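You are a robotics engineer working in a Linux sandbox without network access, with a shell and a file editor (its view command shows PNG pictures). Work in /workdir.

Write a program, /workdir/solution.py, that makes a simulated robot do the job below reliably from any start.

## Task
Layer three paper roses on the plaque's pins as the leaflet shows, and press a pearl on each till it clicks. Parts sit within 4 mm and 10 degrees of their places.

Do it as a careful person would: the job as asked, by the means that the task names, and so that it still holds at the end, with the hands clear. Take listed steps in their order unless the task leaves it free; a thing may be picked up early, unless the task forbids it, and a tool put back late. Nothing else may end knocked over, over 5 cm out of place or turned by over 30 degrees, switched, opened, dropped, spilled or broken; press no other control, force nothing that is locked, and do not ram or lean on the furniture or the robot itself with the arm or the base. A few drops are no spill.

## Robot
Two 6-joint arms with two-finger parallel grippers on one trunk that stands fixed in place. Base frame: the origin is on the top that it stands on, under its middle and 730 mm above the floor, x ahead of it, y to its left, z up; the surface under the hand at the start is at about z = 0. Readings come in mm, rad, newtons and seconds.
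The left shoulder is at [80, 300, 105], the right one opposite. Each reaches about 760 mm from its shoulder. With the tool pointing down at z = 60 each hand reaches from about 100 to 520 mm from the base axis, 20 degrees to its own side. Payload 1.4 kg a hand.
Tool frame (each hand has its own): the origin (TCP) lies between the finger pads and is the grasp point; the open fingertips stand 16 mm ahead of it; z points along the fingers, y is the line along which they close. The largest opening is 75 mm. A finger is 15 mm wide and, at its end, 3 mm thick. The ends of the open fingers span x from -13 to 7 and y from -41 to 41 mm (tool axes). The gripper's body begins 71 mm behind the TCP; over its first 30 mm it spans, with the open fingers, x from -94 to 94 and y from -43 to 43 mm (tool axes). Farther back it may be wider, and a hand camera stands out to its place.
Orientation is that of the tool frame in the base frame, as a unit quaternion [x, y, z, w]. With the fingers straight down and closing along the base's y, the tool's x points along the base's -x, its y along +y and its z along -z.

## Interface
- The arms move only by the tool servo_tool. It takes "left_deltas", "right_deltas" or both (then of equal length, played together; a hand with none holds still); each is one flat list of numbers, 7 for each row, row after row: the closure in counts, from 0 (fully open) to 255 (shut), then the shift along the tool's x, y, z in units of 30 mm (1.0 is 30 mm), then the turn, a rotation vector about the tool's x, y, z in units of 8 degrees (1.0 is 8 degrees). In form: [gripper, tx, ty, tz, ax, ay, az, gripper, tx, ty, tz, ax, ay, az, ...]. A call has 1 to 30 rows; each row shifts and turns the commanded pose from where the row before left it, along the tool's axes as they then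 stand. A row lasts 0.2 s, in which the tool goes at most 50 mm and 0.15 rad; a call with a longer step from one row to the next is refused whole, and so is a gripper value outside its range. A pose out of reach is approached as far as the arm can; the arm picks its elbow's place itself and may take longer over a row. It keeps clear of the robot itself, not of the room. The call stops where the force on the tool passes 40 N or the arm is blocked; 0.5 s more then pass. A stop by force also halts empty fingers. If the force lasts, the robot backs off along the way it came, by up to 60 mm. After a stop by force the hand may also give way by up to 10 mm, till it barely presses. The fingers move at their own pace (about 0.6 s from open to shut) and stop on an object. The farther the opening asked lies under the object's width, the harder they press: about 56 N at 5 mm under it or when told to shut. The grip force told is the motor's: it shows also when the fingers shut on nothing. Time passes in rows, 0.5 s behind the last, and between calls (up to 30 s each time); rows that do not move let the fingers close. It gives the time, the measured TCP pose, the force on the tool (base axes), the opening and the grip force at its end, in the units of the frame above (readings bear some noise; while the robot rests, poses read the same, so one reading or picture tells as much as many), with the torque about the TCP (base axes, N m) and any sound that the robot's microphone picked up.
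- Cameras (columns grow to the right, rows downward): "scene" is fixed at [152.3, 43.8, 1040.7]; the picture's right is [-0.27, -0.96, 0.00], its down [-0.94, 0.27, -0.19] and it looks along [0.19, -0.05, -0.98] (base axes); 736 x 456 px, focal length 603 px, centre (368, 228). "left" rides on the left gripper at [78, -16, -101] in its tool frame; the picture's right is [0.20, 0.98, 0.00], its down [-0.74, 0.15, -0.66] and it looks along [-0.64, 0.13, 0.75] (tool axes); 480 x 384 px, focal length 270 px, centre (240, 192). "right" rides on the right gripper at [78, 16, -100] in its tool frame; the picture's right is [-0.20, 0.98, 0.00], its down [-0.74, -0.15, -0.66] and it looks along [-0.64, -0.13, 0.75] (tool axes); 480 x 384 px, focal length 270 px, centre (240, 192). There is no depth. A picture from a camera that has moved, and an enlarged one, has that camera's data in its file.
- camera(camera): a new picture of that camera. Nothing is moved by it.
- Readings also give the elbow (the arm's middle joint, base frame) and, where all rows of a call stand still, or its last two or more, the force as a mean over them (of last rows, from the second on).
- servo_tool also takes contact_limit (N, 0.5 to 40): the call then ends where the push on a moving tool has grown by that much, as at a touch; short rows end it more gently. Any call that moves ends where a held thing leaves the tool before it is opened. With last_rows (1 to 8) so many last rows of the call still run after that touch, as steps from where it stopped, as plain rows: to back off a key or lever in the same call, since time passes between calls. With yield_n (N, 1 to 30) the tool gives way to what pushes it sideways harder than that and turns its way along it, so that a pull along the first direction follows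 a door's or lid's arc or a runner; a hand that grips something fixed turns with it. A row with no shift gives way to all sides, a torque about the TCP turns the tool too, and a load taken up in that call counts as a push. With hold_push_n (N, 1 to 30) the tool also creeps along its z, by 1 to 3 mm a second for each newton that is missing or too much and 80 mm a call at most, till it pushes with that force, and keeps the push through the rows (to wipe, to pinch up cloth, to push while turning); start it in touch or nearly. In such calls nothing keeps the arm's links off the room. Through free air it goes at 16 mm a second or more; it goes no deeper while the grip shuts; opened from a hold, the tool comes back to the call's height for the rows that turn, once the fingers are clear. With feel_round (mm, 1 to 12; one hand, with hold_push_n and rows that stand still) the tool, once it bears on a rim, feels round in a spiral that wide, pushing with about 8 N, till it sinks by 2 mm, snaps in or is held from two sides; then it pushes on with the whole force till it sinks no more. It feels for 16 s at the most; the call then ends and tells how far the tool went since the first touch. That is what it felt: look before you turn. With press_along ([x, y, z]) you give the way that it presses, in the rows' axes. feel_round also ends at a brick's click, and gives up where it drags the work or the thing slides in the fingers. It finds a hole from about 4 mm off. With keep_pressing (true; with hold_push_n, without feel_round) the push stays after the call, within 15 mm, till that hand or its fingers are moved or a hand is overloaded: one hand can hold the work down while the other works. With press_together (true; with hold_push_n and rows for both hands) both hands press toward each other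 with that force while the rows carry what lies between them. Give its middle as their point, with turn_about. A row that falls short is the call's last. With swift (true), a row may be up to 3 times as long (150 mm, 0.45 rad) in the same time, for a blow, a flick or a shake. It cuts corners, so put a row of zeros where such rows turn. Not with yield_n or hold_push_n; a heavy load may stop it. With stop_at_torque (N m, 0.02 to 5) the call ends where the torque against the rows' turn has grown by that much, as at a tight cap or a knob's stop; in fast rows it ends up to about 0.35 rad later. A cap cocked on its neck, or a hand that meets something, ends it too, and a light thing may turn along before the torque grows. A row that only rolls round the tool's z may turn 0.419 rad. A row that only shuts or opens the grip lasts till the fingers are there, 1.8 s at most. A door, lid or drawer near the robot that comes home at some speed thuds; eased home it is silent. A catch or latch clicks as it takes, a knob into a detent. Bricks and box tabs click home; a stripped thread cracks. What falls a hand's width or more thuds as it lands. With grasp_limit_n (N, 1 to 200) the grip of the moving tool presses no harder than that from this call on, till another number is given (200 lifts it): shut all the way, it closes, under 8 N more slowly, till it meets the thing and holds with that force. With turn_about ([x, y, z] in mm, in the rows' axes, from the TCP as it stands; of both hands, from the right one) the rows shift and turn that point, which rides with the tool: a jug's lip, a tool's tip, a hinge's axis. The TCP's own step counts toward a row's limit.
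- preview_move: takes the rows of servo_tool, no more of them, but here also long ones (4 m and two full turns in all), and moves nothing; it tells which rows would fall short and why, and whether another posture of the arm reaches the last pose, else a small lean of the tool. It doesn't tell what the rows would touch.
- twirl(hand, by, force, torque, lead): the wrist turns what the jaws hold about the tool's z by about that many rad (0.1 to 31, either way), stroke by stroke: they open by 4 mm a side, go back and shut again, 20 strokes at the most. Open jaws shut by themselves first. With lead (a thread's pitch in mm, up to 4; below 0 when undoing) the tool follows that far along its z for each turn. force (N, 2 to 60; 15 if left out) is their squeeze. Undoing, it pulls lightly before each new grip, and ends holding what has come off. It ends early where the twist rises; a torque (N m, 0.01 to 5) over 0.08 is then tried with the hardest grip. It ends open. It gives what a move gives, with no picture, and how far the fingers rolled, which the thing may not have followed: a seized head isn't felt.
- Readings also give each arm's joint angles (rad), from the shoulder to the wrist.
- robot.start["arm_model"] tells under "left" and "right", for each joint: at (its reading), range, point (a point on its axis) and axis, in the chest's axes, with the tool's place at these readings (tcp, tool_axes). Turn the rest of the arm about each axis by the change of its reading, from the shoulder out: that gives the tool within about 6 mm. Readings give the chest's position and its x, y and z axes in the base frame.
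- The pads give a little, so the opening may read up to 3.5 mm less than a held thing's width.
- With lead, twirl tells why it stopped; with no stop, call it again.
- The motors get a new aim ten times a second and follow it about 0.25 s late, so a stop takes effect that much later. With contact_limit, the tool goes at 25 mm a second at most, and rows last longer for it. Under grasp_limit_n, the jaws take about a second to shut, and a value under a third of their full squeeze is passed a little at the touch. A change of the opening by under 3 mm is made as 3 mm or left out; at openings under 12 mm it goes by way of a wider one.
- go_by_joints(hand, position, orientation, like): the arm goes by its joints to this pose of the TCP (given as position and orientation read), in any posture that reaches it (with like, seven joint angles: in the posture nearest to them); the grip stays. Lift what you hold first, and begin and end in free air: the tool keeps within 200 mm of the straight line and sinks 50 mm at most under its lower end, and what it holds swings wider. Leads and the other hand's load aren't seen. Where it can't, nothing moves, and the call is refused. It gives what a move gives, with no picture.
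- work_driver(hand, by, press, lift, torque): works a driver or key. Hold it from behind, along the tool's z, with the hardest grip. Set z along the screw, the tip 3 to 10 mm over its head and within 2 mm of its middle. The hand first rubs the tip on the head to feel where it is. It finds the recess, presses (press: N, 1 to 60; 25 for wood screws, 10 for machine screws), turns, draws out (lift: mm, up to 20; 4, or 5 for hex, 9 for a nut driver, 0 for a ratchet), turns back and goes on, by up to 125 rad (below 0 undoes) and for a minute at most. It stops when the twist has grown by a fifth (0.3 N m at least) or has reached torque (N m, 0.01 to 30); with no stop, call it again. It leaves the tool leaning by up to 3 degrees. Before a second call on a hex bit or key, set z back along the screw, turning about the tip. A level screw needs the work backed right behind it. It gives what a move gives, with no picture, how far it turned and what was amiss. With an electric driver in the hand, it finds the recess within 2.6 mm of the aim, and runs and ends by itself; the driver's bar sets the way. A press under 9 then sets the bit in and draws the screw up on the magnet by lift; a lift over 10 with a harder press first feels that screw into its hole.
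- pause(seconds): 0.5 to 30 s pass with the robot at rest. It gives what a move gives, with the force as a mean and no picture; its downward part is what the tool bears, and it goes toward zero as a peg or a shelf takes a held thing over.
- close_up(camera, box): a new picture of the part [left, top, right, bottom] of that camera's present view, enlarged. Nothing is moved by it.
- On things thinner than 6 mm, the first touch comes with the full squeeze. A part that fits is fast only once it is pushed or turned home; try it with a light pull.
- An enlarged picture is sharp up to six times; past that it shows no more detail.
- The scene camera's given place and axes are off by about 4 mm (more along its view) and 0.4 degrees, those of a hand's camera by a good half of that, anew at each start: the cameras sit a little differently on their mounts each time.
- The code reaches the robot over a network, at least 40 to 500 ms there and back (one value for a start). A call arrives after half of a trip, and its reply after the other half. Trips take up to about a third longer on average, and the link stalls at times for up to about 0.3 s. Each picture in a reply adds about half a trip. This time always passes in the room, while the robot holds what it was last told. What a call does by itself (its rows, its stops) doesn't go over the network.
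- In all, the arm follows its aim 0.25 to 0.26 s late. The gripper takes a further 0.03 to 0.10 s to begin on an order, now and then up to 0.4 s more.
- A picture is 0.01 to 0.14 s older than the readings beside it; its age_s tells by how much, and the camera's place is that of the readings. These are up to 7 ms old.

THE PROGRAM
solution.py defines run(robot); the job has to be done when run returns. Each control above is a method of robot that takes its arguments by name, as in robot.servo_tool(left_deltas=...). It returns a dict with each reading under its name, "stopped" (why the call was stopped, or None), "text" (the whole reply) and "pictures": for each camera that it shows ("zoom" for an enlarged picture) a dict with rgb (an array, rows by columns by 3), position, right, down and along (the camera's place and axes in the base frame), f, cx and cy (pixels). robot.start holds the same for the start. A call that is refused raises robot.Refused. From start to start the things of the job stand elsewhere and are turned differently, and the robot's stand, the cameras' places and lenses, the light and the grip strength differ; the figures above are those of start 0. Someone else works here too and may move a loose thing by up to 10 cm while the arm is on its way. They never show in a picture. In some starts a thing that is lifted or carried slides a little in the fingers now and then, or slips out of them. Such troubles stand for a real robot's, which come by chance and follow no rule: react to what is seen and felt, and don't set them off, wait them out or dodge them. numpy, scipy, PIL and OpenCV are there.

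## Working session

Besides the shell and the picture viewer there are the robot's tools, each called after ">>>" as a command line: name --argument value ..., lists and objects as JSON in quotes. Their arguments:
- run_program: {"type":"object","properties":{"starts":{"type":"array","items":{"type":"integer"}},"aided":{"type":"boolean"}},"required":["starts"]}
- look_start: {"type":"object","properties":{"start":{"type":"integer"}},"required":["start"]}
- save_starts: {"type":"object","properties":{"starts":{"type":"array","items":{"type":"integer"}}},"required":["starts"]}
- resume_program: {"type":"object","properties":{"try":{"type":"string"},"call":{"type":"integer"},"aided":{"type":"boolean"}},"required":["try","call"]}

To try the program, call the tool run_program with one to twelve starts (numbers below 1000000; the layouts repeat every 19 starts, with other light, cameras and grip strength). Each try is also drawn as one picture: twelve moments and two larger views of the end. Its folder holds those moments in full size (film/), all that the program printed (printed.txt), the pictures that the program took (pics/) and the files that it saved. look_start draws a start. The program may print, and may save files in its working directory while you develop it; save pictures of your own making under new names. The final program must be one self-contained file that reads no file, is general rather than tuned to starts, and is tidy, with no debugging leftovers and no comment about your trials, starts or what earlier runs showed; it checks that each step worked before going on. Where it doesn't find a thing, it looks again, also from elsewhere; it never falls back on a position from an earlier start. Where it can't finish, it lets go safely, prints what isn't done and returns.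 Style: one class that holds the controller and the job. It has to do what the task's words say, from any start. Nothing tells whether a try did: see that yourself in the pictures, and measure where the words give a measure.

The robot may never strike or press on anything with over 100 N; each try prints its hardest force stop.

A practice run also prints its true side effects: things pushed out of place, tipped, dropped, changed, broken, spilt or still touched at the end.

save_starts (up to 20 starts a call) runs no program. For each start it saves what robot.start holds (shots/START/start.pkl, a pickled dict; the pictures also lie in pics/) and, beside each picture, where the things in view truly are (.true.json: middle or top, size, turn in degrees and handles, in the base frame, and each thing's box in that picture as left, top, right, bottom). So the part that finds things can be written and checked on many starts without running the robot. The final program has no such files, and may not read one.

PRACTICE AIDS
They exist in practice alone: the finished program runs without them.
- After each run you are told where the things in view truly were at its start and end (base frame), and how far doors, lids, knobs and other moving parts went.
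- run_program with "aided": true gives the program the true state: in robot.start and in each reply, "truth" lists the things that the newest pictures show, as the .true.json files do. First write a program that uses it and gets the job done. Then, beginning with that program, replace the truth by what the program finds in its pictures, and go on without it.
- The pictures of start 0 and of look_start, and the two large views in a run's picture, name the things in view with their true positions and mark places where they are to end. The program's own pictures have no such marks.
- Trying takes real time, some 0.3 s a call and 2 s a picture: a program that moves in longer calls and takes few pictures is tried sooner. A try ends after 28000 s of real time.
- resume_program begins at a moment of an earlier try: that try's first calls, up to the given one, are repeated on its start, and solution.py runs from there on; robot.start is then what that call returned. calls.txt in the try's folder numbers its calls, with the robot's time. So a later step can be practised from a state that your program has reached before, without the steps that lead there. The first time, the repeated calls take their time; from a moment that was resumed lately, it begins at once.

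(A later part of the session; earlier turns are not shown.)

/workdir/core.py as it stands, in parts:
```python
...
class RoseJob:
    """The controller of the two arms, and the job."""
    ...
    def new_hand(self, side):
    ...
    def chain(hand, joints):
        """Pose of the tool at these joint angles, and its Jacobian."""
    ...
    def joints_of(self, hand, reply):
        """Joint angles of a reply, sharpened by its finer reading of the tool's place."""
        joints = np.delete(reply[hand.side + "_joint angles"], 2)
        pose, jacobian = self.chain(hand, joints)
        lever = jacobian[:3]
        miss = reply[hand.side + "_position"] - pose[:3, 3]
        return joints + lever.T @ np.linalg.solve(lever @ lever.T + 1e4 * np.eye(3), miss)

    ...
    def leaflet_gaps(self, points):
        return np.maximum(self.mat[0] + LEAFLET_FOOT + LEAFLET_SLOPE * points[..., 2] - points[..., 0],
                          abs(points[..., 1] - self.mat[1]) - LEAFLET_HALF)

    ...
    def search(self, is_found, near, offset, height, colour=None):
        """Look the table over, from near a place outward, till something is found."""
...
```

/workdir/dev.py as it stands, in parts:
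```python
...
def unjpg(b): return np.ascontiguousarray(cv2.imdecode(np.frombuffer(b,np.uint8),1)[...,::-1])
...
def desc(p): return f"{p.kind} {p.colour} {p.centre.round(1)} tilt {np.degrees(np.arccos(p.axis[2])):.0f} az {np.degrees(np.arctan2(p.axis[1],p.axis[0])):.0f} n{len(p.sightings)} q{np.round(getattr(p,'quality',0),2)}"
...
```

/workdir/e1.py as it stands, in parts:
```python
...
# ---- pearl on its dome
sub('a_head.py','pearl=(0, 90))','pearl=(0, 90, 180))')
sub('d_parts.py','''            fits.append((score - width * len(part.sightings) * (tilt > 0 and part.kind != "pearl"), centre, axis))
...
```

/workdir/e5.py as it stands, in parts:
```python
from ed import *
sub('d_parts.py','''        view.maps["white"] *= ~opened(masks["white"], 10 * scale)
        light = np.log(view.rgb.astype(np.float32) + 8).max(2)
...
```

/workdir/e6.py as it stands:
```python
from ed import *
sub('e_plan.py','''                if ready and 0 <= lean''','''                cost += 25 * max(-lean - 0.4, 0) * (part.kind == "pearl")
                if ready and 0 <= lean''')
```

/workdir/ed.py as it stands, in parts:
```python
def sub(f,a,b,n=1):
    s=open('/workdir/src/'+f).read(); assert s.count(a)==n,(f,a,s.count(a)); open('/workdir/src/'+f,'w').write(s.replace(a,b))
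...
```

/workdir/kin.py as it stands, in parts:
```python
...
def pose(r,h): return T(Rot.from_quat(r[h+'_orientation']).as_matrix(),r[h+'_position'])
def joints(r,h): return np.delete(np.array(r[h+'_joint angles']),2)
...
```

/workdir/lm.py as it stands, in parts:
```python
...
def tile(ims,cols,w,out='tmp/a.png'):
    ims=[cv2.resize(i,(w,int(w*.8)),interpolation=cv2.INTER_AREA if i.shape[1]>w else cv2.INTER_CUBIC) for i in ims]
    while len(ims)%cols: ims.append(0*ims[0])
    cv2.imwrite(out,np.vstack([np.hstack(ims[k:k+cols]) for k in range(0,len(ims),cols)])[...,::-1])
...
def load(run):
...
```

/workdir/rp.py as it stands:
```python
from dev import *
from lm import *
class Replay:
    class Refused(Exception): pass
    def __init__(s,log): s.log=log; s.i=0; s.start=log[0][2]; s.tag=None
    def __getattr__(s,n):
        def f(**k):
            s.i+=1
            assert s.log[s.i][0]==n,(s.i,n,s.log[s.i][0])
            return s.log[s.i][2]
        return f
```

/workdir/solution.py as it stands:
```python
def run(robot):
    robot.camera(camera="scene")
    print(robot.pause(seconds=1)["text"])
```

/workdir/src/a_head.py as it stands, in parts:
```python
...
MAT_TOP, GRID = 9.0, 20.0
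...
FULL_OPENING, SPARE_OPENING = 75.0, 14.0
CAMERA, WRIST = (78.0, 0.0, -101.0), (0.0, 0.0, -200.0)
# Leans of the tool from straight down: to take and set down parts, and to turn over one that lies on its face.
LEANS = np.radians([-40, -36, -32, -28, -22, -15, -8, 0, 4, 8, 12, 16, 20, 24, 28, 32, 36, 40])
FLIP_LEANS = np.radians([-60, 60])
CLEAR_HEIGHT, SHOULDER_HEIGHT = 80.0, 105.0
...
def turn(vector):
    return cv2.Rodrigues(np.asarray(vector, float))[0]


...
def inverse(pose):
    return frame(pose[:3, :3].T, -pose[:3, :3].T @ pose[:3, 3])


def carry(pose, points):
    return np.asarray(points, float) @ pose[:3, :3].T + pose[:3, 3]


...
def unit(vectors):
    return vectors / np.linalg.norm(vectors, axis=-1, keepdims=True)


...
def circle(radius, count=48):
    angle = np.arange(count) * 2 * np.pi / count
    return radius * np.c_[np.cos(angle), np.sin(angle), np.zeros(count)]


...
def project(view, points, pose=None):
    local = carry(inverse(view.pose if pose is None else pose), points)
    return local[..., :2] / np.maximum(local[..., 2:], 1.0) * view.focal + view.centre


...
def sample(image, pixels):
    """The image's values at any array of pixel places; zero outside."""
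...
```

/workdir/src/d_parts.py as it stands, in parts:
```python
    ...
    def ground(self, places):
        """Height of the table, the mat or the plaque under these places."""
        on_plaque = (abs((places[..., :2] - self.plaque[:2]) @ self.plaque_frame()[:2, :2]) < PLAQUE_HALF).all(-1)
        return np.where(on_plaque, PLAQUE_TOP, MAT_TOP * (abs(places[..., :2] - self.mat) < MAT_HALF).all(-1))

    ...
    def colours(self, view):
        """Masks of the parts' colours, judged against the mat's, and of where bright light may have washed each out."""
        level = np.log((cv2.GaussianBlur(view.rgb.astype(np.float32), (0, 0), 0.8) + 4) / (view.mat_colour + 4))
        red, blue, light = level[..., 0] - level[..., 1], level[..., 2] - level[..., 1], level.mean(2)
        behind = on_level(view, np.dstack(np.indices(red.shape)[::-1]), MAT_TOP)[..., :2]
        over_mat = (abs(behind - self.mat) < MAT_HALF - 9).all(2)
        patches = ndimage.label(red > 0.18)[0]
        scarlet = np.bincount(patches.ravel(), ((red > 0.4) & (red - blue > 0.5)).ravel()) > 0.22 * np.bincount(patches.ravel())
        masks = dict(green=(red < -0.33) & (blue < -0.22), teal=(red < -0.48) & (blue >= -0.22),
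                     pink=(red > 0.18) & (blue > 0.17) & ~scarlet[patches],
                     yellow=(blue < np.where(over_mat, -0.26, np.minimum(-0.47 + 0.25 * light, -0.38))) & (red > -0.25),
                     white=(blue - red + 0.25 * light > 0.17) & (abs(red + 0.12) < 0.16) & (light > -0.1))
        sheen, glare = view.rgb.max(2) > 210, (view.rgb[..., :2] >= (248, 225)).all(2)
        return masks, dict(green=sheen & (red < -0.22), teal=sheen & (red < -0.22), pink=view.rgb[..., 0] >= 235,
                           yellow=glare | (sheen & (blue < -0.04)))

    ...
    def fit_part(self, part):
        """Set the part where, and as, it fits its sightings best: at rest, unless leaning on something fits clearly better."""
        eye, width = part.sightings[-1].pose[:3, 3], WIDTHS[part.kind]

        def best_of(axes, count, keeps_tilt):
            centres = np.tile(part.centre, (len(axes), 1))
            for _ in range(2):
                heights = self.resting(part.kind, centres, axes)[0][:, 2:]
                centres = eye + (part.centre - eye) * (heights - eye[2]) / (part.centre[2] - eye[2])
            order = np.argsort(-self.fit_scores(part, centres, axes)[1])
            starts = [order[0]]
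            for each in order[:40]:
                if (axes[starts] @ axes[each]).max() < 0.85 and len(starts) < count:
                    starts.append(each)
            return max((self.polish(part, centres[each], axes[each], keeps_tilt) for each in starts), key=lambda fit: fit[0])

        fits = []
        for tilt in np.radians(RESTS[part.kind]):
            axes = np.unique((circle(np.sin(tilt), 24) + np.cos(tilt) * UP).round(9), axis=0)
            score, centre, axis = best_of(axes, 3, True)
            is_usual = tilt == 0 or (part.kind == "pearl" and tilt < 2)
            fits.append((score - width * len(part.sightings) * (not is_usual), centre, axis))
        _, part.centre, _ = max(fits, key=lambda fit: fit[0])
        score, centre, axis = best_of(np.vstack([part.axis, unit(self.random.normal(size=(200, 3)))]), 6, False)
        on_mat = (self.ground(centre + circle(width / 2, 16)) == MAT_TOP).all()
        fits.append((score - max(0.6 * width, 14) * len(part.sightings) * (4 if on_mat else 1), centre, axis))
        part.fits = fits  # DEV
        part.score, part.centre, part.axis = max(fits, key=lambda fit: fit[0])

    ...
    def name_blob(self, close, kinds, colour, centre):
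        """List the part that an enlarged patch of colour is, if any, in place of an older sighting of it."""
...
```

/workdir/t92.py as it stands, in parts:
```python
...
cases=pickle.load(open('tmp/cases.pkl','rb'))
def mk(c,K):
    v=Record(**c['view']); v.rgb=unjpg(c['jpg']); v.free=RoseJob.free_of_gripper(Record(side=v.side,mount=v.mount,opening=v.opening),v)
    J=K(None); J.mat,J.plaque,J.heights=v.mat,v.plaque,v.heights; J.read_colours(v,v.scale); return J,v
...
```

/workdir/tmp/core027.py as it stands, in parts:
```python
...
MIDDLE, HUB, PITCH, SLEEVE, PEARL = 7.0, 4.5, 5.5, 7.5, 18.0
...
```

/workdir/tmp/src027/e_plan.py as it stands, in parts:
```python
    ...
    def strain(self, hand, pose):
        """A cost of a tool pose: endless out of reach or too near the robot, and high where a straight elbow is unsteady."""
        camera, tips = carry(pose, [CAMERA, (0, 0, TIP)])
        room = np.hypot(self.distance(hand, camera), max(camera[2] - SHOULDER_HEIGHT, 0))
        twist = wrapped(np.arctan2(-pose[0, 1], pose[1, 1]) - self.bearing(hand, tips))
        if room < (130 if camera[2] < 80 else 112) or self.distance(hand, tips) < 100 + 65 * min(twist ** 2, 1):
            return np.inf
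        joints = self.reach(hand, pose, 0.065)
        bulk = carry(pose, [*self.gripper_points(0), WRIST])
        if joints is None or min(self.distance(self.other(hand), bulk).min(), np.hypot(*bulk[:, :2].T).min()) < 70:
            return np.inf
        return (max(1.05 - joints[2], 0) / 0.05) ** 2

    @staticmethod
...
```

View /workdir/runs/028_start101/film.png

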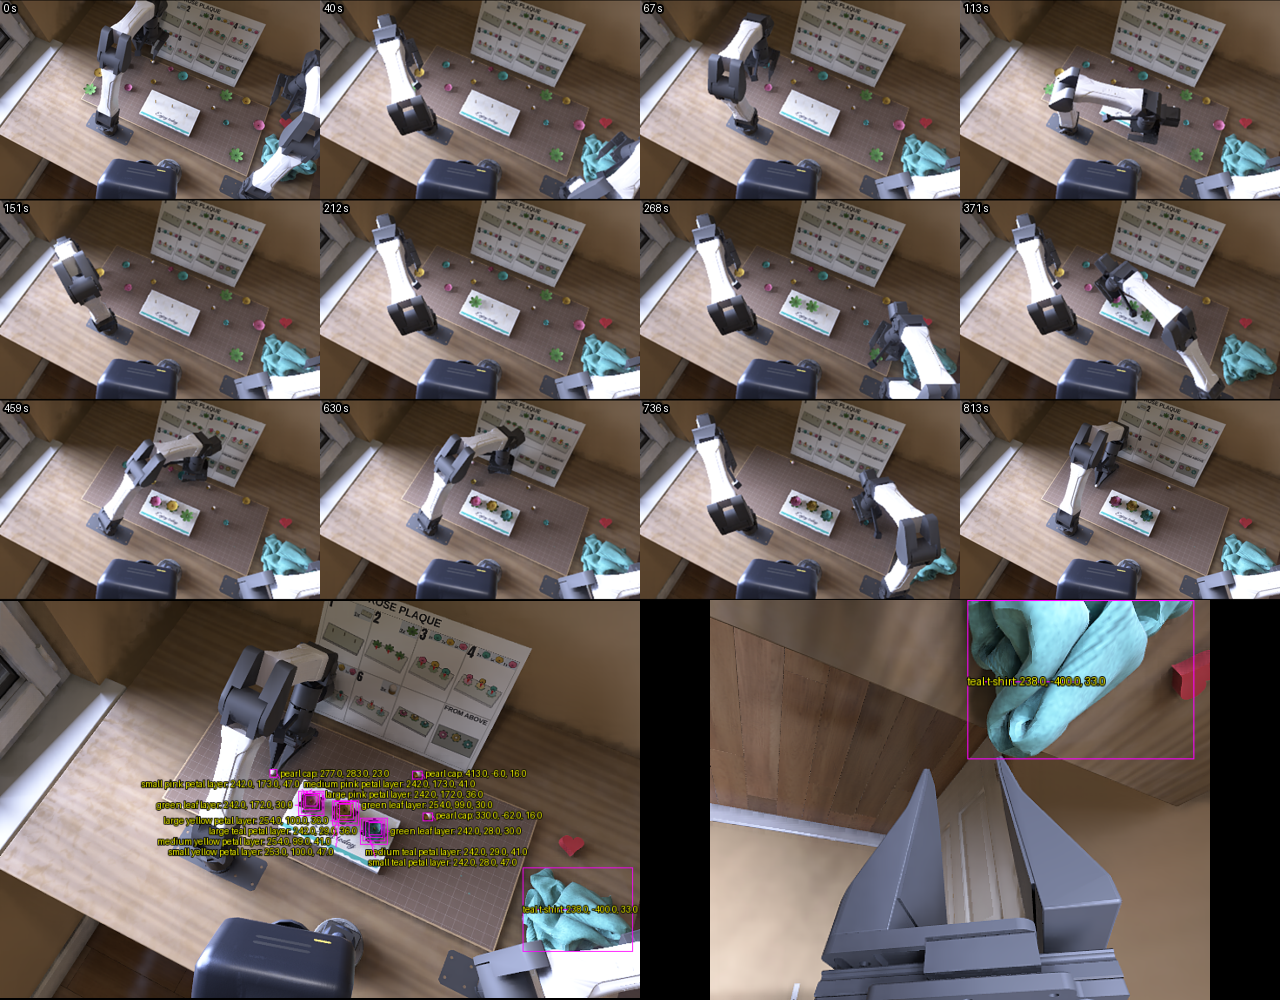

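```bash
cd /workdir; cp devsol.py solution.py; cat > t93.py <<'E'
from rp import *
def pts(H,q):
    rotation, shift = np.eye(3), np.zeros(3); P=[];A=[]
    for axis, point, angle in zip(H.axes, H.points, q - H.zero):
        p=rotation @ point + shift; P.append(p); A.append(rotation@axis); rotation = rotation @ turn(axis * angle); shift = p - rotation @ point
    return np.array(P),np.array(A)
rows=[]
for d in sorted(glob.glob('runs/02[4-7]_start*')):
    if not os.path.exists(d+'/log.stream'): continue
    L=[];f=open(d+'/log.stream','rb')
    while 1:
        try: e=pickle.load(f)
        except Exception: break
        if L: e[2]['pictures']=None
        L.append(e)
    st=L[0][2]; J=RoseJob(None); J.robot=Record(start=st); Hs={s:J.new_hand(s) for s in SIDES}
    n=int(d.split('start')[1])%19
    mat=[e[1]['view']['mat'] for e in L if 'view' in e[1] and e[1]['view']['mat'] is not None][-1]; J.mat=mat+[10,0]; J.mat[0]=280 if n==6 else 380
    for i,(nm,k,r) in enumerate(L):
        if nm!='servo_tool': continue
        for s in SIDES:
            if s+'_deltas' in k:
                q=J.joints_of(Hs[s],r); P,A=pts(Hs[s],q); T=J.chain(Hs[s],q)[0]
                w=T[:3,3]-166*T[:3,2]
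                g=[float(J.leaflet_gaps(x)) for x in (P[3],P[4],w)]
                if min(g[:2])<95 or 'leant' in r['text']: rows.append((d[5:],i,s,*np.round(g),P[3].round(),'LEANT' if 'leant' in r['text'] else '',r[s+'_contact_force']))
rows.sort(key=lambda r:r[4])
print(len(rows))
for r in rows[:60]: print(*r)
print([r for r in rows if r[7]])
E
python t93.py
```

```text
879
024_start25 686 right 60.0 37.0 100.0 [ 477. -143.  195.]  [-5.3, -1.6, 0.3]
024_start25 687 right 60.0 37.0 99.0 [ 477. -144.  195.]  [0.8, -0.1, 0.8]
024_start25 688 right 60.0 37.0 99.0 [ 477. -144.  195.]  [3.2, 1.2, 0.9]
024_start25 689 right 60.0 37.0 99.0 [ 477. -144.  195.]  [0.6, -0.7, 0.4]
024_start25 690 right 60.0 37.0 99.0 [ 477. -144.  196.]  [0.5, 0.0, 0.3]
024_start25 691 right 60.0 37.0 99.0 [ 477. -144.  196.]  [-0.1, 0.1, 0.5]
024_start6 762 right 58.0 38.0 97.0 [ 480. -145.  200.]  [-5.9, -2.3, 1.0]
026_start6 772 right 59.0 38.0 99.0 [ 478. -144.  196.]  [-6.7, -2.2, -0.9]
026_start6 773 right 59.0 38.0 99.0 [ 478. -145.  197.]  [0.0, -0.7, 0.5]
026_start6 774 right 59.0 39.0 98.0 [ 478. -146.  197.]  [-2.4, -0.6, -0.1]
026_start6 775 right 59.0 39.0 98.0 [ 478. -146.  197.]  [-5.1, -0.7, 0.0]
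026_start6 776 right 59.0 39.0 98.0 [ 478. -146.  197.]  [-2.6, -0.7, 0.7]
024_start25 682 right 74.0 40.0 113.0 [ 474. -147.  230.]  [-1.2, 0.2, -0.6]
024_start25 683 right 74.0 40.0 113.0 [ 474. -147.  230.]  [-3.2, -0.9, -0.7]
024_start6 763 right 53.0 40.0 93.0 [ 483. -145.  194.] LEANT [-8.1, -2.7, 0.9]
024_start6 764 right 51.0 40.0 92.0 [ 485. -145.  194.] LEANT [-4.5, -2.2, 2.0]
024_start6 765 right 50.0 40.0 91.0 [ 485. -146.  193.]  [-8.0, -1.2, 1.4]
024_start6 758 right 71.0 41.0 110.0 [ 478. -148.  230.]  [-4.7, -2.5, -1.2]
024_start6 766 right 49.0 41.0 91.0 [ 486. -146.  193.] LEANT [-4.0, -0.3, 3.9]
024_start6 767 right 49.0 41.0 90.0 [ 487. -146.  192.]  [-4.2, -0.2, 4.3]
026_start6 768 right 73.0 41.0 112.0 [ 477. -148.  234.]  [-2.7, 0.0, 0.4]
026_start6 769 right 73.0 41.0 112.0 [ 477. -148.  234.]  [-2.0, -1.6, -0.3]
024_start6 759 right 71.0 42.0 110.0 [ 478. -149.  230.]  [-5.2, -1.4, -0.1]
024_start907 164 right 114.0 45.0 90.0 [ 528. -239.  212.]  [4.7, 1.3, 0.3]
024_start907 165 right 114.0 45.0 90.0 [ 528. -239.  212.]  [1.6, 0.1, 0.5]
024_start910 1024 right 88.0 47.0 117.0 [ 548. -255.  196.]  [-13.1, -0.4, 3.9]
024_start910 1025 right 88.0 47.0 117.0 [ 548. -255.  196.]  [-11.1, 0.6, 4.8]
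024_start910 1026 right 88.0 47.0 116.0 [ 548. -255.  196.]  [-12.7, 0.2, 3.9]
024_start910 1027 right 89.0 47.0 117.0 [ 548. -255.  197.]  [0.4, 0.9, 1.4]
024_start910 1020 right 90.0 48.0 118.0 [ 547. -256.  197.]  [-6.0, 1.4, 0.3]
024_start910 1021 right 90.0 48.0 118.0 [ 547. -255.  197.]  [-4.1, -0.1, 0.5]
024_start910 1022 right 90.0 48.0 118.0 [ 547. -255.  197.]  [-8.7, 0.1, 1.0]
024_start910 1023 right 89.0 48.0 117.0 [ 547. -255.  196.]  [-13.7, -0.2, 2.8]
024_start910 1028 right 89.0 48.0 117.0 [ 548. -256.  197.]  [4.4, 0.5, 1.2]
024_start910 1029 right 89.0 48.0 117.0 [ 548. -257.  197.]  [-0.5, -0.5, 0.2]
024_start910 1018 right 91.0 49.0 119.0 [ 546. -253.  198.]  [-0.4, -0.1, -1.1]
024_start910 1019 right 91.0 49.0 118.0 [ 547. -255.  198.]  [0.0, 1.3, 0.1]
024_start910 84 right 105.0 54.0 123.0 [ 538. -197.  212.]  [-5.2, -0.6, 0.1]
024_start910 85 right 105.0 54.0 123.0 [ 538. -197.  212.]  [-7.4, -0.5, -0.4]
024_start910 83 right 106.0 55.0 124.0 [ 537. -197.  213.]  [-2.2, 0.3, 0.8]
027_start101 633 left 74.0 55.0 141.0 [460. 272. 190.]  [-1.3, -0.2, 1.0]
027_start101 634 left 74.0 55.0 141.0 [460. 272. 190.]  [0.0, 0.7, 0.9]
026_start6 714 left 74.0 56.0 141.0 [460. 275. 188.]  [-1.7, 1.2, 1.0]
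026_start6 715 left 74.0 56.0 142.0 [459. 275. 188.]  [-3.5, 0.7, 0.6]
026_start6 716 left 74.0 56.0 141.0 [460. 275. 188.]  [-6.3, -0.3, 0.5]
027_start101 632 left 74.0 56.0 141.0 [460. 272. 190.]  [-2.0, -0.8, -0.3]
026_start6 711 left 75.0 57.0 143.0 [459. 275. 189.]  [-4.2, 0.3, 0.1]
026_start6 712 left 75.0 57.0 142.0 [459. 275. 189.]  [-4.1, 0.3, 0.6]
026_start6 713 left 75.0 57.0 142.0 [459. 276. 189.]  [-2.9, -0.2, 1.2]
027_start101 631 left 74.0 57.0 142.0 [460. 273. 190.] LEANT [-6.3, 1.3, 1.0]
024_start18 895 right 127.0 58.0 105.0 [ 518. -125.  220.]  [12.5, 2.9, 2.9]
024_start18 896 right 127.0 58.0 105.0 [ 518. -125.  219.]  [1.9, -0.3, -0.9]
024_start18 897 right 127.0 58.0 105.0 [ 518. -125.  220.]  [1.1, -0.1, -0.1]
024_start18 898 right 127.0 58.0 105.0 [ 518. -125.  220.]  [4.0, 0.7, -0.4]
024_start18 899 right 127.0 58.0 105.0 [ 518. -125.  220.]  [-1.1, 0.0, -0.5]
024_start18 900 right 128.0 58.0 105.0 [ 518. -124.  220.]  [0.4, 0.2, -0.1]
024_start907 160 right 127.0 58.0 103.0 [ 526. -239.  243.]  [-3.5, 0.1, -0.9]
024_start907 161 right 127.0 59.0 103.0 [ 526. -239.  243.]  [1.2, 1.0, -0.2]
026_start6 921 left 77.0 59.0 145.0 [458. 278. 193.]  [-4.2, 0.3, -1.3]
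026_start6 922 left 76.0 59.0 144.0 [459. 281. 191.]  [-1.9, -0.6, -0.9]
[('024_start6', 763, 'right', np.float64(53.0), np.float64(40.0), np.float64(93.0), array([ 483., -145.,  194.]), 'LEANT', [-8.1, -2.7, 0.9]), ('024_start6', 764, 'right', np.float64(51.0), np.float64(40.0), np.float64(92.0), array([ 485., -145.,  194.]), 'LEANT', [-4.5, -2.2, 2.0]), ('024_start6', 766, 'right', np.float64(49.0), np.float64(41.0), np.float64(91.0), array([ 486., -146.,  193.]), 'LEANT', [-4.0, -0.3, 3.9]), ('027_start101', 631, 'left', np.float64(74.0), np.float64(57.0), np.float64(142.0), array([460., 273., 190.]), 'LEANT', [-6.3, 1.3, 1.0])]
```

```bash
cd /workdir; python - <<'E'
import re
s=open('t93.py').read()
s=s.replace("(P[3],P[4],w)","(P[3]+[35,0,0],P[4],w)").replace("if min(g[:2])<95","if g[0]<70").replace("rows.sort(key=lambda r:r[4])","rows.sort(key=lambda r:r[3]); seen=set(); rows=[r for r in rows if r[7] or not((r[0],r[1]//15) in seen or seen.add((r[0],r[1]//15)))]").replace("r[s+'_contact_force'])","r[s+'_contact_force'],k['tag'])").replace("print([r for r in rows if r[7]])","")
open('t93.py','w').write(s)
E
python t93.py
```

```text
19
024_start25 686 right 38.0 37.0 100.0 [ 477. -143.  195.]  [-5.3, -1.6, 0.3] ('pearl', 1)
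024_start25 690 right 39.0 37.0 99.0 [ 477. -144.  196.]  [0.5, 0.0, 0.3] ('pearl', 1)
026_start6 714 left 39.0 56.0 141.0 [460. 275. 188.]  [-1.7, 1.2, 1.0] ('pearl', 0)
026_start6 772 right 39.0 38.0 99.0 [ 478. -144.  196.]  [-6.7, -2.2, -0.9] ('pearl', 1)
027_start101 631 left 39.0 57.0 142.0 [460. 273. 190.] LEANT [-6.3, 1.3, 1.0] ('pearl', 0)
027_start101 632 left 39.0 56.0 141.0 [460. 272. 190.]  [-2.0, -0.8, -0.3] ('pearl', 0)
024_start6 762 right 40.0 38.0 97.0 [ 480. -145.  200.]  [-5.9, -2.3, 1.0] ('pearl', 1)
024_start6 763 right 40.0 40.0 93.0 [ 483. -145.  194.] LEANT [-8.1, -2.7, 0.9] ('pearl', 1)
024_start6 764 right 40.0 40.0 92.0 [ 485. -145.  194.] LEANT [-4.5, -2.2, 2.0] ('pearl', 1)
024_start6 765 right 41.0 40.0 91.0 [ 485. -146.  193.]  [-8.0, -1.2, 1.4] ('pearl', 1)
024_start6 766 right 41.0 41.0 91.0 [ 486. -146.  193.] LEANT [-4.0, -0.3, 3.9] ('pearl', 1)
026_start6 922 left 41.0 59.0 144.0 [459. 281. 191.]  [-1.9, -0.6, -0.9] ('pearl', 2)
027_start101 799 left 47.0 59.0 132.0 [452. 132. 190.]  [-0.7, -0.6, 0.2] ('pearl', 2)
027_start101 628 left 51.0 65.0 151.0 [456. 274. 213.]  [-7.8, -0.3, 0.5] ('pearl', 0)
024_start910 1024 right 53.0 47.0 117.0 [ 548. -255.  196.]  [-13.1, -0.4, 3.9] ('small', 0)
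024_start910 1018 right 56.0 49.0 119.0 [ 546. -253.  198.]  [-0.4, -0.1, -1.1] ('small', 0)
024_start6 812 left 63.0 63.0 142.0 [457. 388. 234.]  [-2.0, -0.8, -1.3] ('pearl', 1)
024_start6 807 left 64.0 64.0 138.0 [459. 389. 225.]  [-7.1, -0.7, -0.7] ('pearl', 1)
024_start910 84 right 70.0 54.0 123.0 [ 538. -197.  212.]  [-5.2, -0.6, 0.1] ('flip', 'small')
```

```bash
cd /workdir; python - <<'E'
from ed import *
sub('e_plan.py','''        return (max(1.05 - joints[2], 0) / 0.05) ** 2
''','''        forearm = self.chain(hand, np.r_[joints[:3], hand.zero[3:]])[0] @ inverse(hand.rest)
        forearm_room = self.leaflet_gaps(carry(forearm, hand.points[3]) + hand.errors[18:21] + (FOREARM_END, 0, 0))
        return (max(1.05 - joints[2], 0) / 0.05) ** 2 + (max(62 - forearm_room, 0) / 4) ** 2
''')
sub('e_plan.py','''"""A cost of a tool pose: endless out of reach or too near the robot, and high where a straight elbow is unsteady."""''',
'''"""A cost of a tool pose: endless out of reach or too near the robot; high for a straight elbow or near the leaflet."""''')
sub('a_head.py','''CAMERA, WRIST = (78.0, 0.0, -101.0), (0.0, 0.0, -200.0)
''','''CAMERA, WRIST = (78.0, 0.0, -101.0), (0.0, 0.0, -200.0)
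# How much farther the forearm's end reaches ahead of its joint than to the sides.
FOREARM_END = 35.0
''')
sub('d_parts.py','''        on_mat = (self.ground(centre + circle(width / 2, 16)) == MAT_TOP).all()
        fits.append((score - max(0.6 * width, 14) * len(part.sightings) * (4 if on_mat else 1), centre, axis))
''','''        is_level = np.ptp(self.ground(centre + circle(width / 2, 16))) == 0
        fits.append((score - max(0.6 * width, 14) * len(part.sightings) * (4 if is_level else 1), centre, axis))
''')
sub('d_parts.py','(blue < -0.04)','(blue < -0.02)')
E
sh build.sh; cat t84.py | head -40; cat > t94.py <<'E'
from t92 import *
for n,c in enumerate(cases):
    if c['colour']!='white' and 'unnamed' not in c['line'] and 'tilt 0 ' not in c['line'] and 'start9' not in c['run'] or (c['run']=='027_start109' and c['colour']=='yellow'):
        J,v=mk(c,RoseJob); J.name_blob(v,c['kinds'],c['colour'],v.point)
        print(c['run'],c['line'][:100],'=>',desc(J.parts[0]) if J.parts else None)
E
python t94.py
```

```text
from t70 import *
for kind in STEPS[:4]:
  for c in ((300,200,16),(450,-200,16),(250,-100,16),(500,200,16)): test((380,0),(340,0),kind,0,c,(0,0,-1),n=1)
for c in ((300,200,20),(450,-200,20),(250,-100,20),(500,200,20),(470,0,20)): test((380,0),(340,0),'pearl',0,c,(0,0,-1),n=2)
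for ax in ((1,0,0),(-1,0,0),(0,1,0),(.7,-.7,0)):
  for c in ((300,200,15.9),(450,-200,15.9)): test((380,0),(340,0),'pearl',0,c,ax,n=2)
024_start16 [255   345]   inspect False large yellow [466.5 360.7  29.8] tilt 128 az -176 n1 q[1. 0. 0. 0.] => None
024_start18 [ 32    68]    found leaf green [450.4 379.1  12.2] tilt 27 az 95 n1 q[1.   0.98 0.   0.  ] => leaf green [450.9 378.9  12.3] tilt 27 az 97 n1 q[0.99 0.97 0.   0.  ]
024_start18 [ 47    92]    found large yellow [222.8 320.2  11.5] tilt 38 az -174 n1 q[0.99 0.98 0.   0.  ] => large yellow [222.5 319.6  11.8] tilt 40 az -180 n1 q[0.99 0.98 0.   0.  ]
024_start18 [ 50    98]    found medium yellow [219.5  59.9   8.9] tilt 9 az -179 n1 q[1.   0.98 0.   0.  ] => medium yellow [219.9  60.1   8.8] tilt 10 az -171 n1 q[0.99 0.99 0.01 0.  ]
024_start18 [185   331]   inspect True leaf green [450.9 378.7  12.2] tilt 28 az 95 n2 q[1.   0.98 0.02 0.  ] => leaf green [450.6 378.6  12.2] tilt 28 az 91 n1 q[1.   0.98 0.02 0.  ]
024_start18 [289   496]   inspect True large yellow [222.5 320.4  11.5] tilt 39 az -173 n2 q[0.99 0.98 0.   0.   => large yellow [222.4 319.8  12.2] tilt 41 az -173 n1 q[1.   0.98 0.   0.  ]
024_start18 [422   691]   inspect True medium yellow [219.3  60.3   9.2] tilt 8 az -173 n2 q[0.99 0.98 0.   0.   => medium yellow [219.5  60.5   8.6] tilt 12 az -167 n1 q[1.   0.97 0.   0.  ]
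024_start25 [ 31    60]    found leaf green [166.7 474.2  18.1] tilt 11 az 91 n1 q[0.84 0.98 0.07 0.  ] => leaf green [166.8 473.4  16. ] tilt 0 az 0 n1 q[0.78 0.97 0.07 0.  ]
024_start6 [295   547]    found leaf green [198.9 219.1  30. ] tilt 176 az 106 n1 q[0.94 0.95 0.   0.  ] => leaf green [199.6 218.6  30. ] tilt 178 az -54 n1 q[0.91 0.96 0.01 0.  ]
025_start1 [ 50   100]    found large yellow [171.3 176.9   7.6] tilt 4 az -58 n1 q[0.99 0.98 0.01 0.  ] => large yellow [171.7 176.2   7. ] tilt 0 az 0 n1 q[0.98 0.97 0.   0.  ]
027_start100 [ 47    79]    found large yellow [244.1 354.5  20.6] tilt 38 az 100 n1 q[0.94 0.91 0.06 0.  ] => large yellow [246.4 352.8  16. ] tilt 0 az 180 n1 q[0.77 0.97 0.09 0.  ]
027_start100 [ 50    84]    found medium teal [200.  278.1  11.9] tilt 56 az -129 n1 q[1.   0.94 0.03 0.  ] => medium teal [195.3 273.5  11.4] tilt 16 az -37 n1 q[0.87 0.96 0.   0.  ]
027_start100 [ 88   144]   inspect False leaf green [487.3 298.2  36.6] tilt 101 az 152 n1 q[0.92 0.   0.   0.  ] => None
027_start100 [254   350]    found large yellow [246.7 352.7  16.7] tilt 4 az 82 n1 q[0.44 0.96 0.11 0.  ] REPLACE => large yellow [246.7 352.6  16.8] tilt 5 az 83 n1 q[1.   0.98 0.11 0.  ]
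027_start100 [450   604]   inspect False medium teal [201.  273.9  10.8] tilt 42 az 166 n1 q[0.99 0.97 0.01 0.  ] => medium teal [201.3 274.1  10.8] tilt 43 az 164 n1 q[1.   0.97 0.02 0.  ]
027_start100 [457   624]   inspect True medium teal [200.5 272.7  10.9] tilt 48 az 166 n2 q[0.99 0.87 0.   0.  ] => medium teal [200.5 272.4  10.9] tilt 47 az 165 n1 q[0.9  0.97 0.   0.  ]
027_start102 [ 55    97]    found medium yellow [222.2  55.9  10.8] tilt 46 az -175 n1 q[1.   0.98 0.01 0.  ] => medium yellow [216.7  54.3  13.2] tilt 28 az 50 n1 q[0.98 0.98 0.   0.  ]
027_start102 [177   265]   inspect False leaf green [ 452.2 -215.7   36.5] tilt 89 az 85 n1 q[0.98 0.   0.   0.   => None
027_start102 [475   681]   inspect True medium yellow [222.3  55.9  10.8] tilt 47 az -175 n2 q[1.   0.98 0.   0.  => medium yellow [222.2  56.5  11.4] tilt 48 az -165 n1 q[0.99 0.99 0.   0.  ]
027_start103 [ 33    59]    found medium teal [335.4 500.3   8.6] tilt 12 az 85 n1 q[0.99 0.98 0.   0.  ] => medium teal [336.  500.5   8.8] tilt 14 az 99 n1 q[0.99 0.98 0.   0.  ]
027_start103 [546   731]   inspect True medium teal [335.9 500.7   8.7] tilt 14 az 103 n2 q[0.98 0.97 0.   0.  ] => medium teal [335.8 501.3   8.6] tilt 12 az 105 n1 q[0.99 0.97 0.   0.  ]
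027_start104 [ 41    78]    found large yellow [308.9 338.   13.3] tilt 45 az 92 n1 q[0.41 0.94 0.18 0.  ] => large yellow [308.7 337.9  13.2] tilt 45 az 91 n1 q[0.4  0.95 0.19 0.  ]
027_start104 [258   408]   inspect True large yellow [309.1 336.3  12.8] tilt 38 az 89 n2 q[1.   0.96 0.   0.  ] => large yellow [309.4 336.1  12.5] tilt 40 az 93 n1 q[0.99 0.98 0.02 0.  ]
027_start105 [341   486]   inspect True large teal [540.5  90.3  16.4] tilt 3 az -173 n2 q[0.99 0.96 0.   0.  ] => large teal [540.4  90.4  16.4] tilt 3 az -165 n1 q[0.99 0.96 0.   0.  ]
027_start106 [ 42    64]    found small yellow [539.2 252.5   9.7] tilt 60 az -0 n1 q[0.99 0.99 0.   0.  ] => small yellow [539.4 252.6   9.7] tilt 60 az -0 n1 q[0.99 0.99 0.   0.  ]
027_start106 [ 49    76]    found medium yellow [199.9 214.7  10.8] tilt 31 az -166 n1 q[1.   0.98 0.06 0.  ] => medium yellow [200.  214.6  10.6] tilt 36 az -172 n1 q[1.   0.99 0.05 0.  ]
027_start106 [394   486]   inspect True medium yellow [200.1 213.8  10.5] tilt 37 az -180 n2 q[1.   0.96 0.   0.  => medium yellow [200.7 213.1  10.8] tilt 42 az 165 n1 q[0.99 0.99 0.01 0.  ]
027_start106 [589   746]   inspect True small yellow [539.1 252.7   9.8] tilt 56 az -2 n2 q[0.98 0.86 0.   0.  ] => small yellow [542.  253.3   9.6] tilt 30 az -7 n1 q[0.99 0.92 0.   0.  ]
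027_start106 [607   779]   inspect False small yellow [340.4 294.7  18.9] tilt 60 az -10 n2 q[0.98 0.99 0.   0.   => small yellow [340.8 294.7  18.8] tilt 61 az -11 n1 q[1.   0.99 0.   0.  ]
027_start106 [611   784]   inspect True small yellow [340.4 294.8  18.8] tilt 61 az -11 n3 q[0.98 0.98 0.   0.  ] => small yellow [340.7 294.8  18.8] tilt 61 az -12 n1 q[1.   0.98 0.   0.  ]
027_start107 [ 35    64]    found leaf green [407.3 300.8  11.4] tilt 27 az 96 n1 q[1.   0.98 0.02 0.  ] => leaf green [407.4 300.7  11.4] tilt 26 az 96 n1 q[1.   0.98 0.02 0.  ]
027_start107 [ 40    69]    found small pink [523.5  13.5  18.8] tilt 76 az -32 n1 q[0.99 0.95 0.   0.  ] => small pink [524.1  12.9  18.4] tilt 65 az -33 n1 q[0.99 0.97 0.   0.  ]
027_start107 [ 58   104]    found leaf green [197.4 -72.6  11.6] tilt 13 az -109 n1 q[0.99 0.97 0.03 0.  ] => leaf green [198.7 -73.3  11.5] tilt 27 az 168 n1 q[1.   0.97 0.05 0.  ]
027_start107 [114   169]   inspect False leaf green [198.8 -72.2  11.2] tilt 26 az -180 n2 q[0.99 0.98 0.04 0.  ] => leaf green [198.7 -72.6  11.2] tilt 26 az -178 n1 q[0.99 0.98 0.02 0.  ]
027_start107 [118   178]   inspect True leaf green [198.1 -71.9  11.6] tilt 23 az -176 n3 q[1.   0.96 0.02 0.  ] => leaf green [198.7 -72.7  11.2] tilt 26 az -170 n1 q[0.99 0.97 0.03 0.  ]
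027_start107 [173   259]   inspect True leaf green [407.7 300.7  11.4] tilt 26 az 94 n2 q[1.   0.98 0.03 0.  ] => leaf green [407.  300.8  11.6] tilt 25 az 100 n1 q[1.   0.97 0.03 0.  ]
027_start109 [ 51    95]    found large yellow [173.5 248.   11.5] tilt 34 az 79 n1 q[0.99 0.95 0.08 0.  ] => large yellow [174.3 247.4   7. ] tilt 0 az 0 n1 q[0.84 0.96 0.   0.  ]
027_start109 [ 57   104]    found small yellow [ 515.9 -108.6   16. ] tilt 0 az -0 n1 q[0.99 0.96 0.   0.  ] => small yellow [ 515.8 -108.8   16. ] tilt 0 az -0 n1 q[0.99 0.95 0.   0.  ]
027_start109 [ 71   132]    found medium yellow [ 259.1 -225.2   16. ] tilt 0 az 0 n1 q[0.99 0.97 0.   0.  ] => medium yellow [ 259.1 -225.2   16. ] tilt 0 az 180 n1 q[0.99 0.97 0.   0.  ]
027_start109 [ 93   169]   inspect False leaf green [441.5 294.1  36.1] tilt 104 az -89 n1 q[0.33 0.08 0.   0.  ] => None
027_start109 [271   416]   inspect False large yellow [174.2 248.5   7. ] tilt 0 az -0 n1 q[0.99 0.98 0.   0.  ] => large yellow [174.2 248.5   7. ] tilt 0 az 180 n1 q[1.   0.97 0.   0.  ]
027_start109 [278   438]   inspect False large yellow [173.8 248.1  11.3] tilt 32 az 81 n1 q[0.99 0.95 0.04 0.  ] => large yellow [174.7 247.1   7. ] tilt 0 az 0 n1 q[0.85 0.95 0.   0.  ]
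027_start109 [285   462]    unnamed ['small'] yellow [177. 233.   7.] => None
027_start109 [286   462]   inspect False large yellow [174.3 248.6   7. ] tilt 0 az 0 n1 q[0.98 0.98 0.   0.  ] => large yellow [174.3 248.6   7. ] tilt 0 az 0 n1 q[0.98 0.98 0.01 0.  ]
027_start109 [293   484]   inspect False large yellow [173.9 247.7  11.4] tilt 33 az 82 n1 q[0.99 0.96 0.05 0.  ] => large yellow [174.6 247.4   7. ] tilt 0 az 0 n1 q[0.86 0.95 0.   0.  ]
027_start109 [300   506]    found medium yellow [172.1 244.9   9.3] tilt 17 az -88 n1 q[0.54 0.97 0.25 0.  ] => None
027_start109 [301   506]   inspect False large yellow [174.  248.5   7. ] tilt 0 az -0 n1 q[0.2  0.93 0.01 0.  ] => large yellow [174.  248.4   7. ] tilt 0 az 0 n1 q[0.99 0.97 0.   0.  ]
027_start109 [308   527]    unnamed ['medium'] yellow [175. 266.   7.] => None
027_start109 [311   530]    found medium yellow [174.1 251.8  10.3] tilt 32 az 110 n1 q[0.42 1.   0.21 0.  ] REPL => None
027_start109 [345   596]    found large pink [ 490.5 -467.7   11.8] tilt 36 az 64 n1 q[0.99 0.92 0.14 0.  ] => large pink [ 490.7 -467.6    7. ] tilt 0 az -180 n1 q[1.   0.86 0.18 0.  ]
027_start109 [362   635]    found large yellow [172.7 248.1  10.2] tilt 21 az 85 n1 q[0.45 0.86 0.07 0.  ] => large yellow [174.7 246.7   7. ] tilt 0 az 0 n1 q[0.88 0.96 0.05 0.  ]
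027_start109 [366   646]   inspect False large yellow [173.3 247.   11.8] tilt 37 az 73 n1 q[0.43 0.93 0.09 0.  ] => large yellow [174.6 247.1   7. ] tilt 0 az 0 n1 q[0.87 0.95 0.   0.  ]
027_start109 [374   670]   inspect False large yellow [174.  248.4   7. ] tilt 0 az -180 n1 q[0.59 0.96 0.   0.   => large yellow [174.2 248.5   7. ] tilt 0 az 0 n1 q[0.99 0.98 0.   0.  ]
027_start109 [382   693]    found small yellow [184. 243.   7.] tilt 0 az 180 n1 q[0.58 0.99 0.2  0.  ] => None
027_start109 [382   693]   inspect False large yellow [173.7 247.7   7. ] tilt 0 az 180 n1 q[0.4  0.85 0.   0.  ] => large yellow [174.7 247.4   7. ] tilt 0 az 180 n1 q[0.85 0.95 0.   0.  ]
027_start109 [423   781]    found large pink [ 489.9 -467.4   11.5] tilt 33 az 74 n1 q[1.   0.89 0.11 0.  ] => None
027_start109 [518   985]    found large pink [ 490.1 -467.7   11.3] tilt 31 az 69 n1 q[0.99 0.9  0.1  0.  ] => large pink [ 490.6 -467.8    7. ] tilt 0 az 0 n1 q[0.99 0.88 0.23 0.  ]
```

```bash
cd /workdir; cat > t95.py <<'E'
from t92 import *
import re
def hv(n):
    c=cases[n]; m=re.search(r'\[ *(-?[\d.]+) +(-?[\d.]+) +(-?[\d.]+) *\] tilt (\d+) az (-?\d+) n\d q\[([^\]]*)\]',c['line'])
    if not m or c['colour']=='white' or float(m.group(6).split()[1])<.77: return
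    J,v=mk(c,RoseJob); ce=np.array([float(m.group(k)) for k in (1,2,3)]); t,a=np.radians([float(m.group(4)),float(m.group(5))]); ax=np.array([np.sin(t)*np.cos(a),np.sin(t)*np.sin(a),np.cos(t)])
    facing=unit(v.pose[:3,3]-ce)@ax; px=project(v,ce+ax*(HUB*(facing>0)-MIDDLE))
    h=sample(cv2.dilate(v.maps['hole'],np.ones((int(4*v.scale),)*2)),px[None])[0]
    return round(float(h),2),round(float(facing),2),n,c['run'],c['line'][:90],float(sample(v.free,px[None])[0])
if __name__=='__main__':
    with mp.Pool(2) as P: R=[r for r in P.map(hv,range(0,len(cases))) if r]
    R=[r for r in R if abs(r[1])>.6]; R.sort(); print(len(R),np.percentile([r[0] for r in R],[1,5,25,50]))
    for r in R[:24]: print(*r)
    tile([lab(unjpg(cases[r[2]]['jpg']),f'{r[2]} {r[0]}') for r in R[:18]],6,220)
E
export OMP_NUM_THREADS=1 OPENBLAS_NUM_THREADS=1; time python t95.py
```

```text
960 [0.63 0.85 0.92 0.94]
0.01 0.67 844 026_start950 [ 52    80]    found large yellow [211.7 206.1  11.1] tilt 32 az -108 n1 q[1.   0.94 0.13  1.0
0.01 0.74 1493 027_start109 [345   596]    found large pink [ 490.5 -467.7   11.8] tilt 36 az 64 n1 q[0.99 0.92 0.14 0 1.0
0.01 0.79 1501 027_start109 [518   985]    found large pink [ 490.1 -467.7   11.3] tilt 31 az 69 n1 q[0.99 0.9  0.1  0 1.0
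0.02 0.79 1500 027_start109 [423   781]    found large pink [ 489.9 -467.4   11.5] tilt 33 az 74 n1 q[1.   0.89 0.11 0 1.0
0.04 0.99 1498 027_start109 [382   693]    found small yellow [184. 243.   7.] tilt 0 az 180 n1 q[0.58 0.99 0.2  0.  ] 1.0
0.16 0.86 355 024_start903 [902  1453]    found small pink [350.5 117.1  16. ] tilt 0 az -180 n1 q[0.92 0.98 0.18 0.  1.0
0.26 0.65 351 024_start903 [876  1394]    found medium pink [348.9 107.6  16. ] tilt 0 az 0 n1 q[0.66 0.85 0.01 0.  ] 1.0
0.39 -0.68 1347 027_start107 [ 40    69]    found small pink [523.5  13.5  18.8] tilt 76 az -32 n1 q[0.99 0.95 0.   0.  1.0
0.45 0.73 997 027_start100 [ 50    84]    found medium teal [200.  278.1  11.9] tilt 56 az -129 n1 q[1.   0.94 0.03 0 1.0
0.61 0.96 354 024_start903 [895  1443]    found small pink [345.5 112.7  16. ] tilt 0 az 0 n1 q[0.4  0.98 0.15 0.  ]  1.0
0.65 0.64 107 024_start25 [ 39    69]    found small pink [413.5 194.4  16. ] tilt 0 az 0 n1 q[1.   0.98 0.   0.  ] 1.0
0.69 0.89 341 024_start903 [764  1197]    found small pink [345.2 113.5  16. ] tilt 0 az -180 n1 q[0.58 0.98 0.13 0.  1.0
0.72 0.9 447 024_start910 [ 70   114]    found medium yellow [ 200.4 -130.5   11.1] tilt 45 az -165 n1 q[0.99 0.98 0 1.0
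0.73 0.65 1546 027_start110 [600   793]   inspect True small yellow [506.2  11.6  16. ] tilt 0 az 0 n2 q[0.99 0.99 0.  1.0
0.73 0.66 1097 027_start102 [ 58   102]    found large teal [491.8   3.   16. ] tilt 0 az 180 n1 q[0.99 0.99 0.   0.   1.0
0.74 0.91 777 026_start910 [ 73   115]    found medium yellow [ 200.2 -130.9   10.6] tilt 39 az -178 n1 q[0.99 0.98 0 1.0
0.75 0.63 1525 027_start110 [ 57    93]    found small yellow [506.5  11.3  16. ] tilt 0 az 0 n1 q[0.99 0.99 0.   0.   1.0
0.75 0.7 1277 027_start105 [533   762]    found medium teal [264.2  95.4  16. ] tilt 0 az 0 n1 q[0.98 0.84 0.   0.  ] 1.0
0.76 0.7 1212 027_start104 [314   500]   inspect True large teal [364.2 146.5  16. ] tilt 0 az 0 n2 q[1.   0.98 0.01  1.0
0.77 0.71 755 026_start903 [599   925]   inspect True medium teal [541.1 133.8  16. ] tilt 0 az 0 n2 q[1.   0.98 0.   1.0
0.77 0.85 1492 027_start109 [311   530]    found medium yellow [174.1 251.8  10.3] tilt 32 az 110 n1 q[0.42 1.   0.21  1.0
0.78 0.64 1195 027_start104 [ 56   102]    found large teal [364.4 146.4  16. ] tilt 0 az 0 n1 q[0.98 0.98 0.02 0.  ] 1.0
0.78 0.73 1377 027_start107 [444   615]   inspect True medium teal [520.9 162.3  16. ] tilt 0 az 0 n2 q[1.   0.97 0.   1.0
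0.79 0.62 1030 027_start100 [549   746]    found small pink [347.9 270.8  16. ] tilt 0 az 0 n1 q[0.99 0.98 0.   0.  ] 1.0
real	1m2.312s
user	1m35.369s
sys	0m9.894s
```

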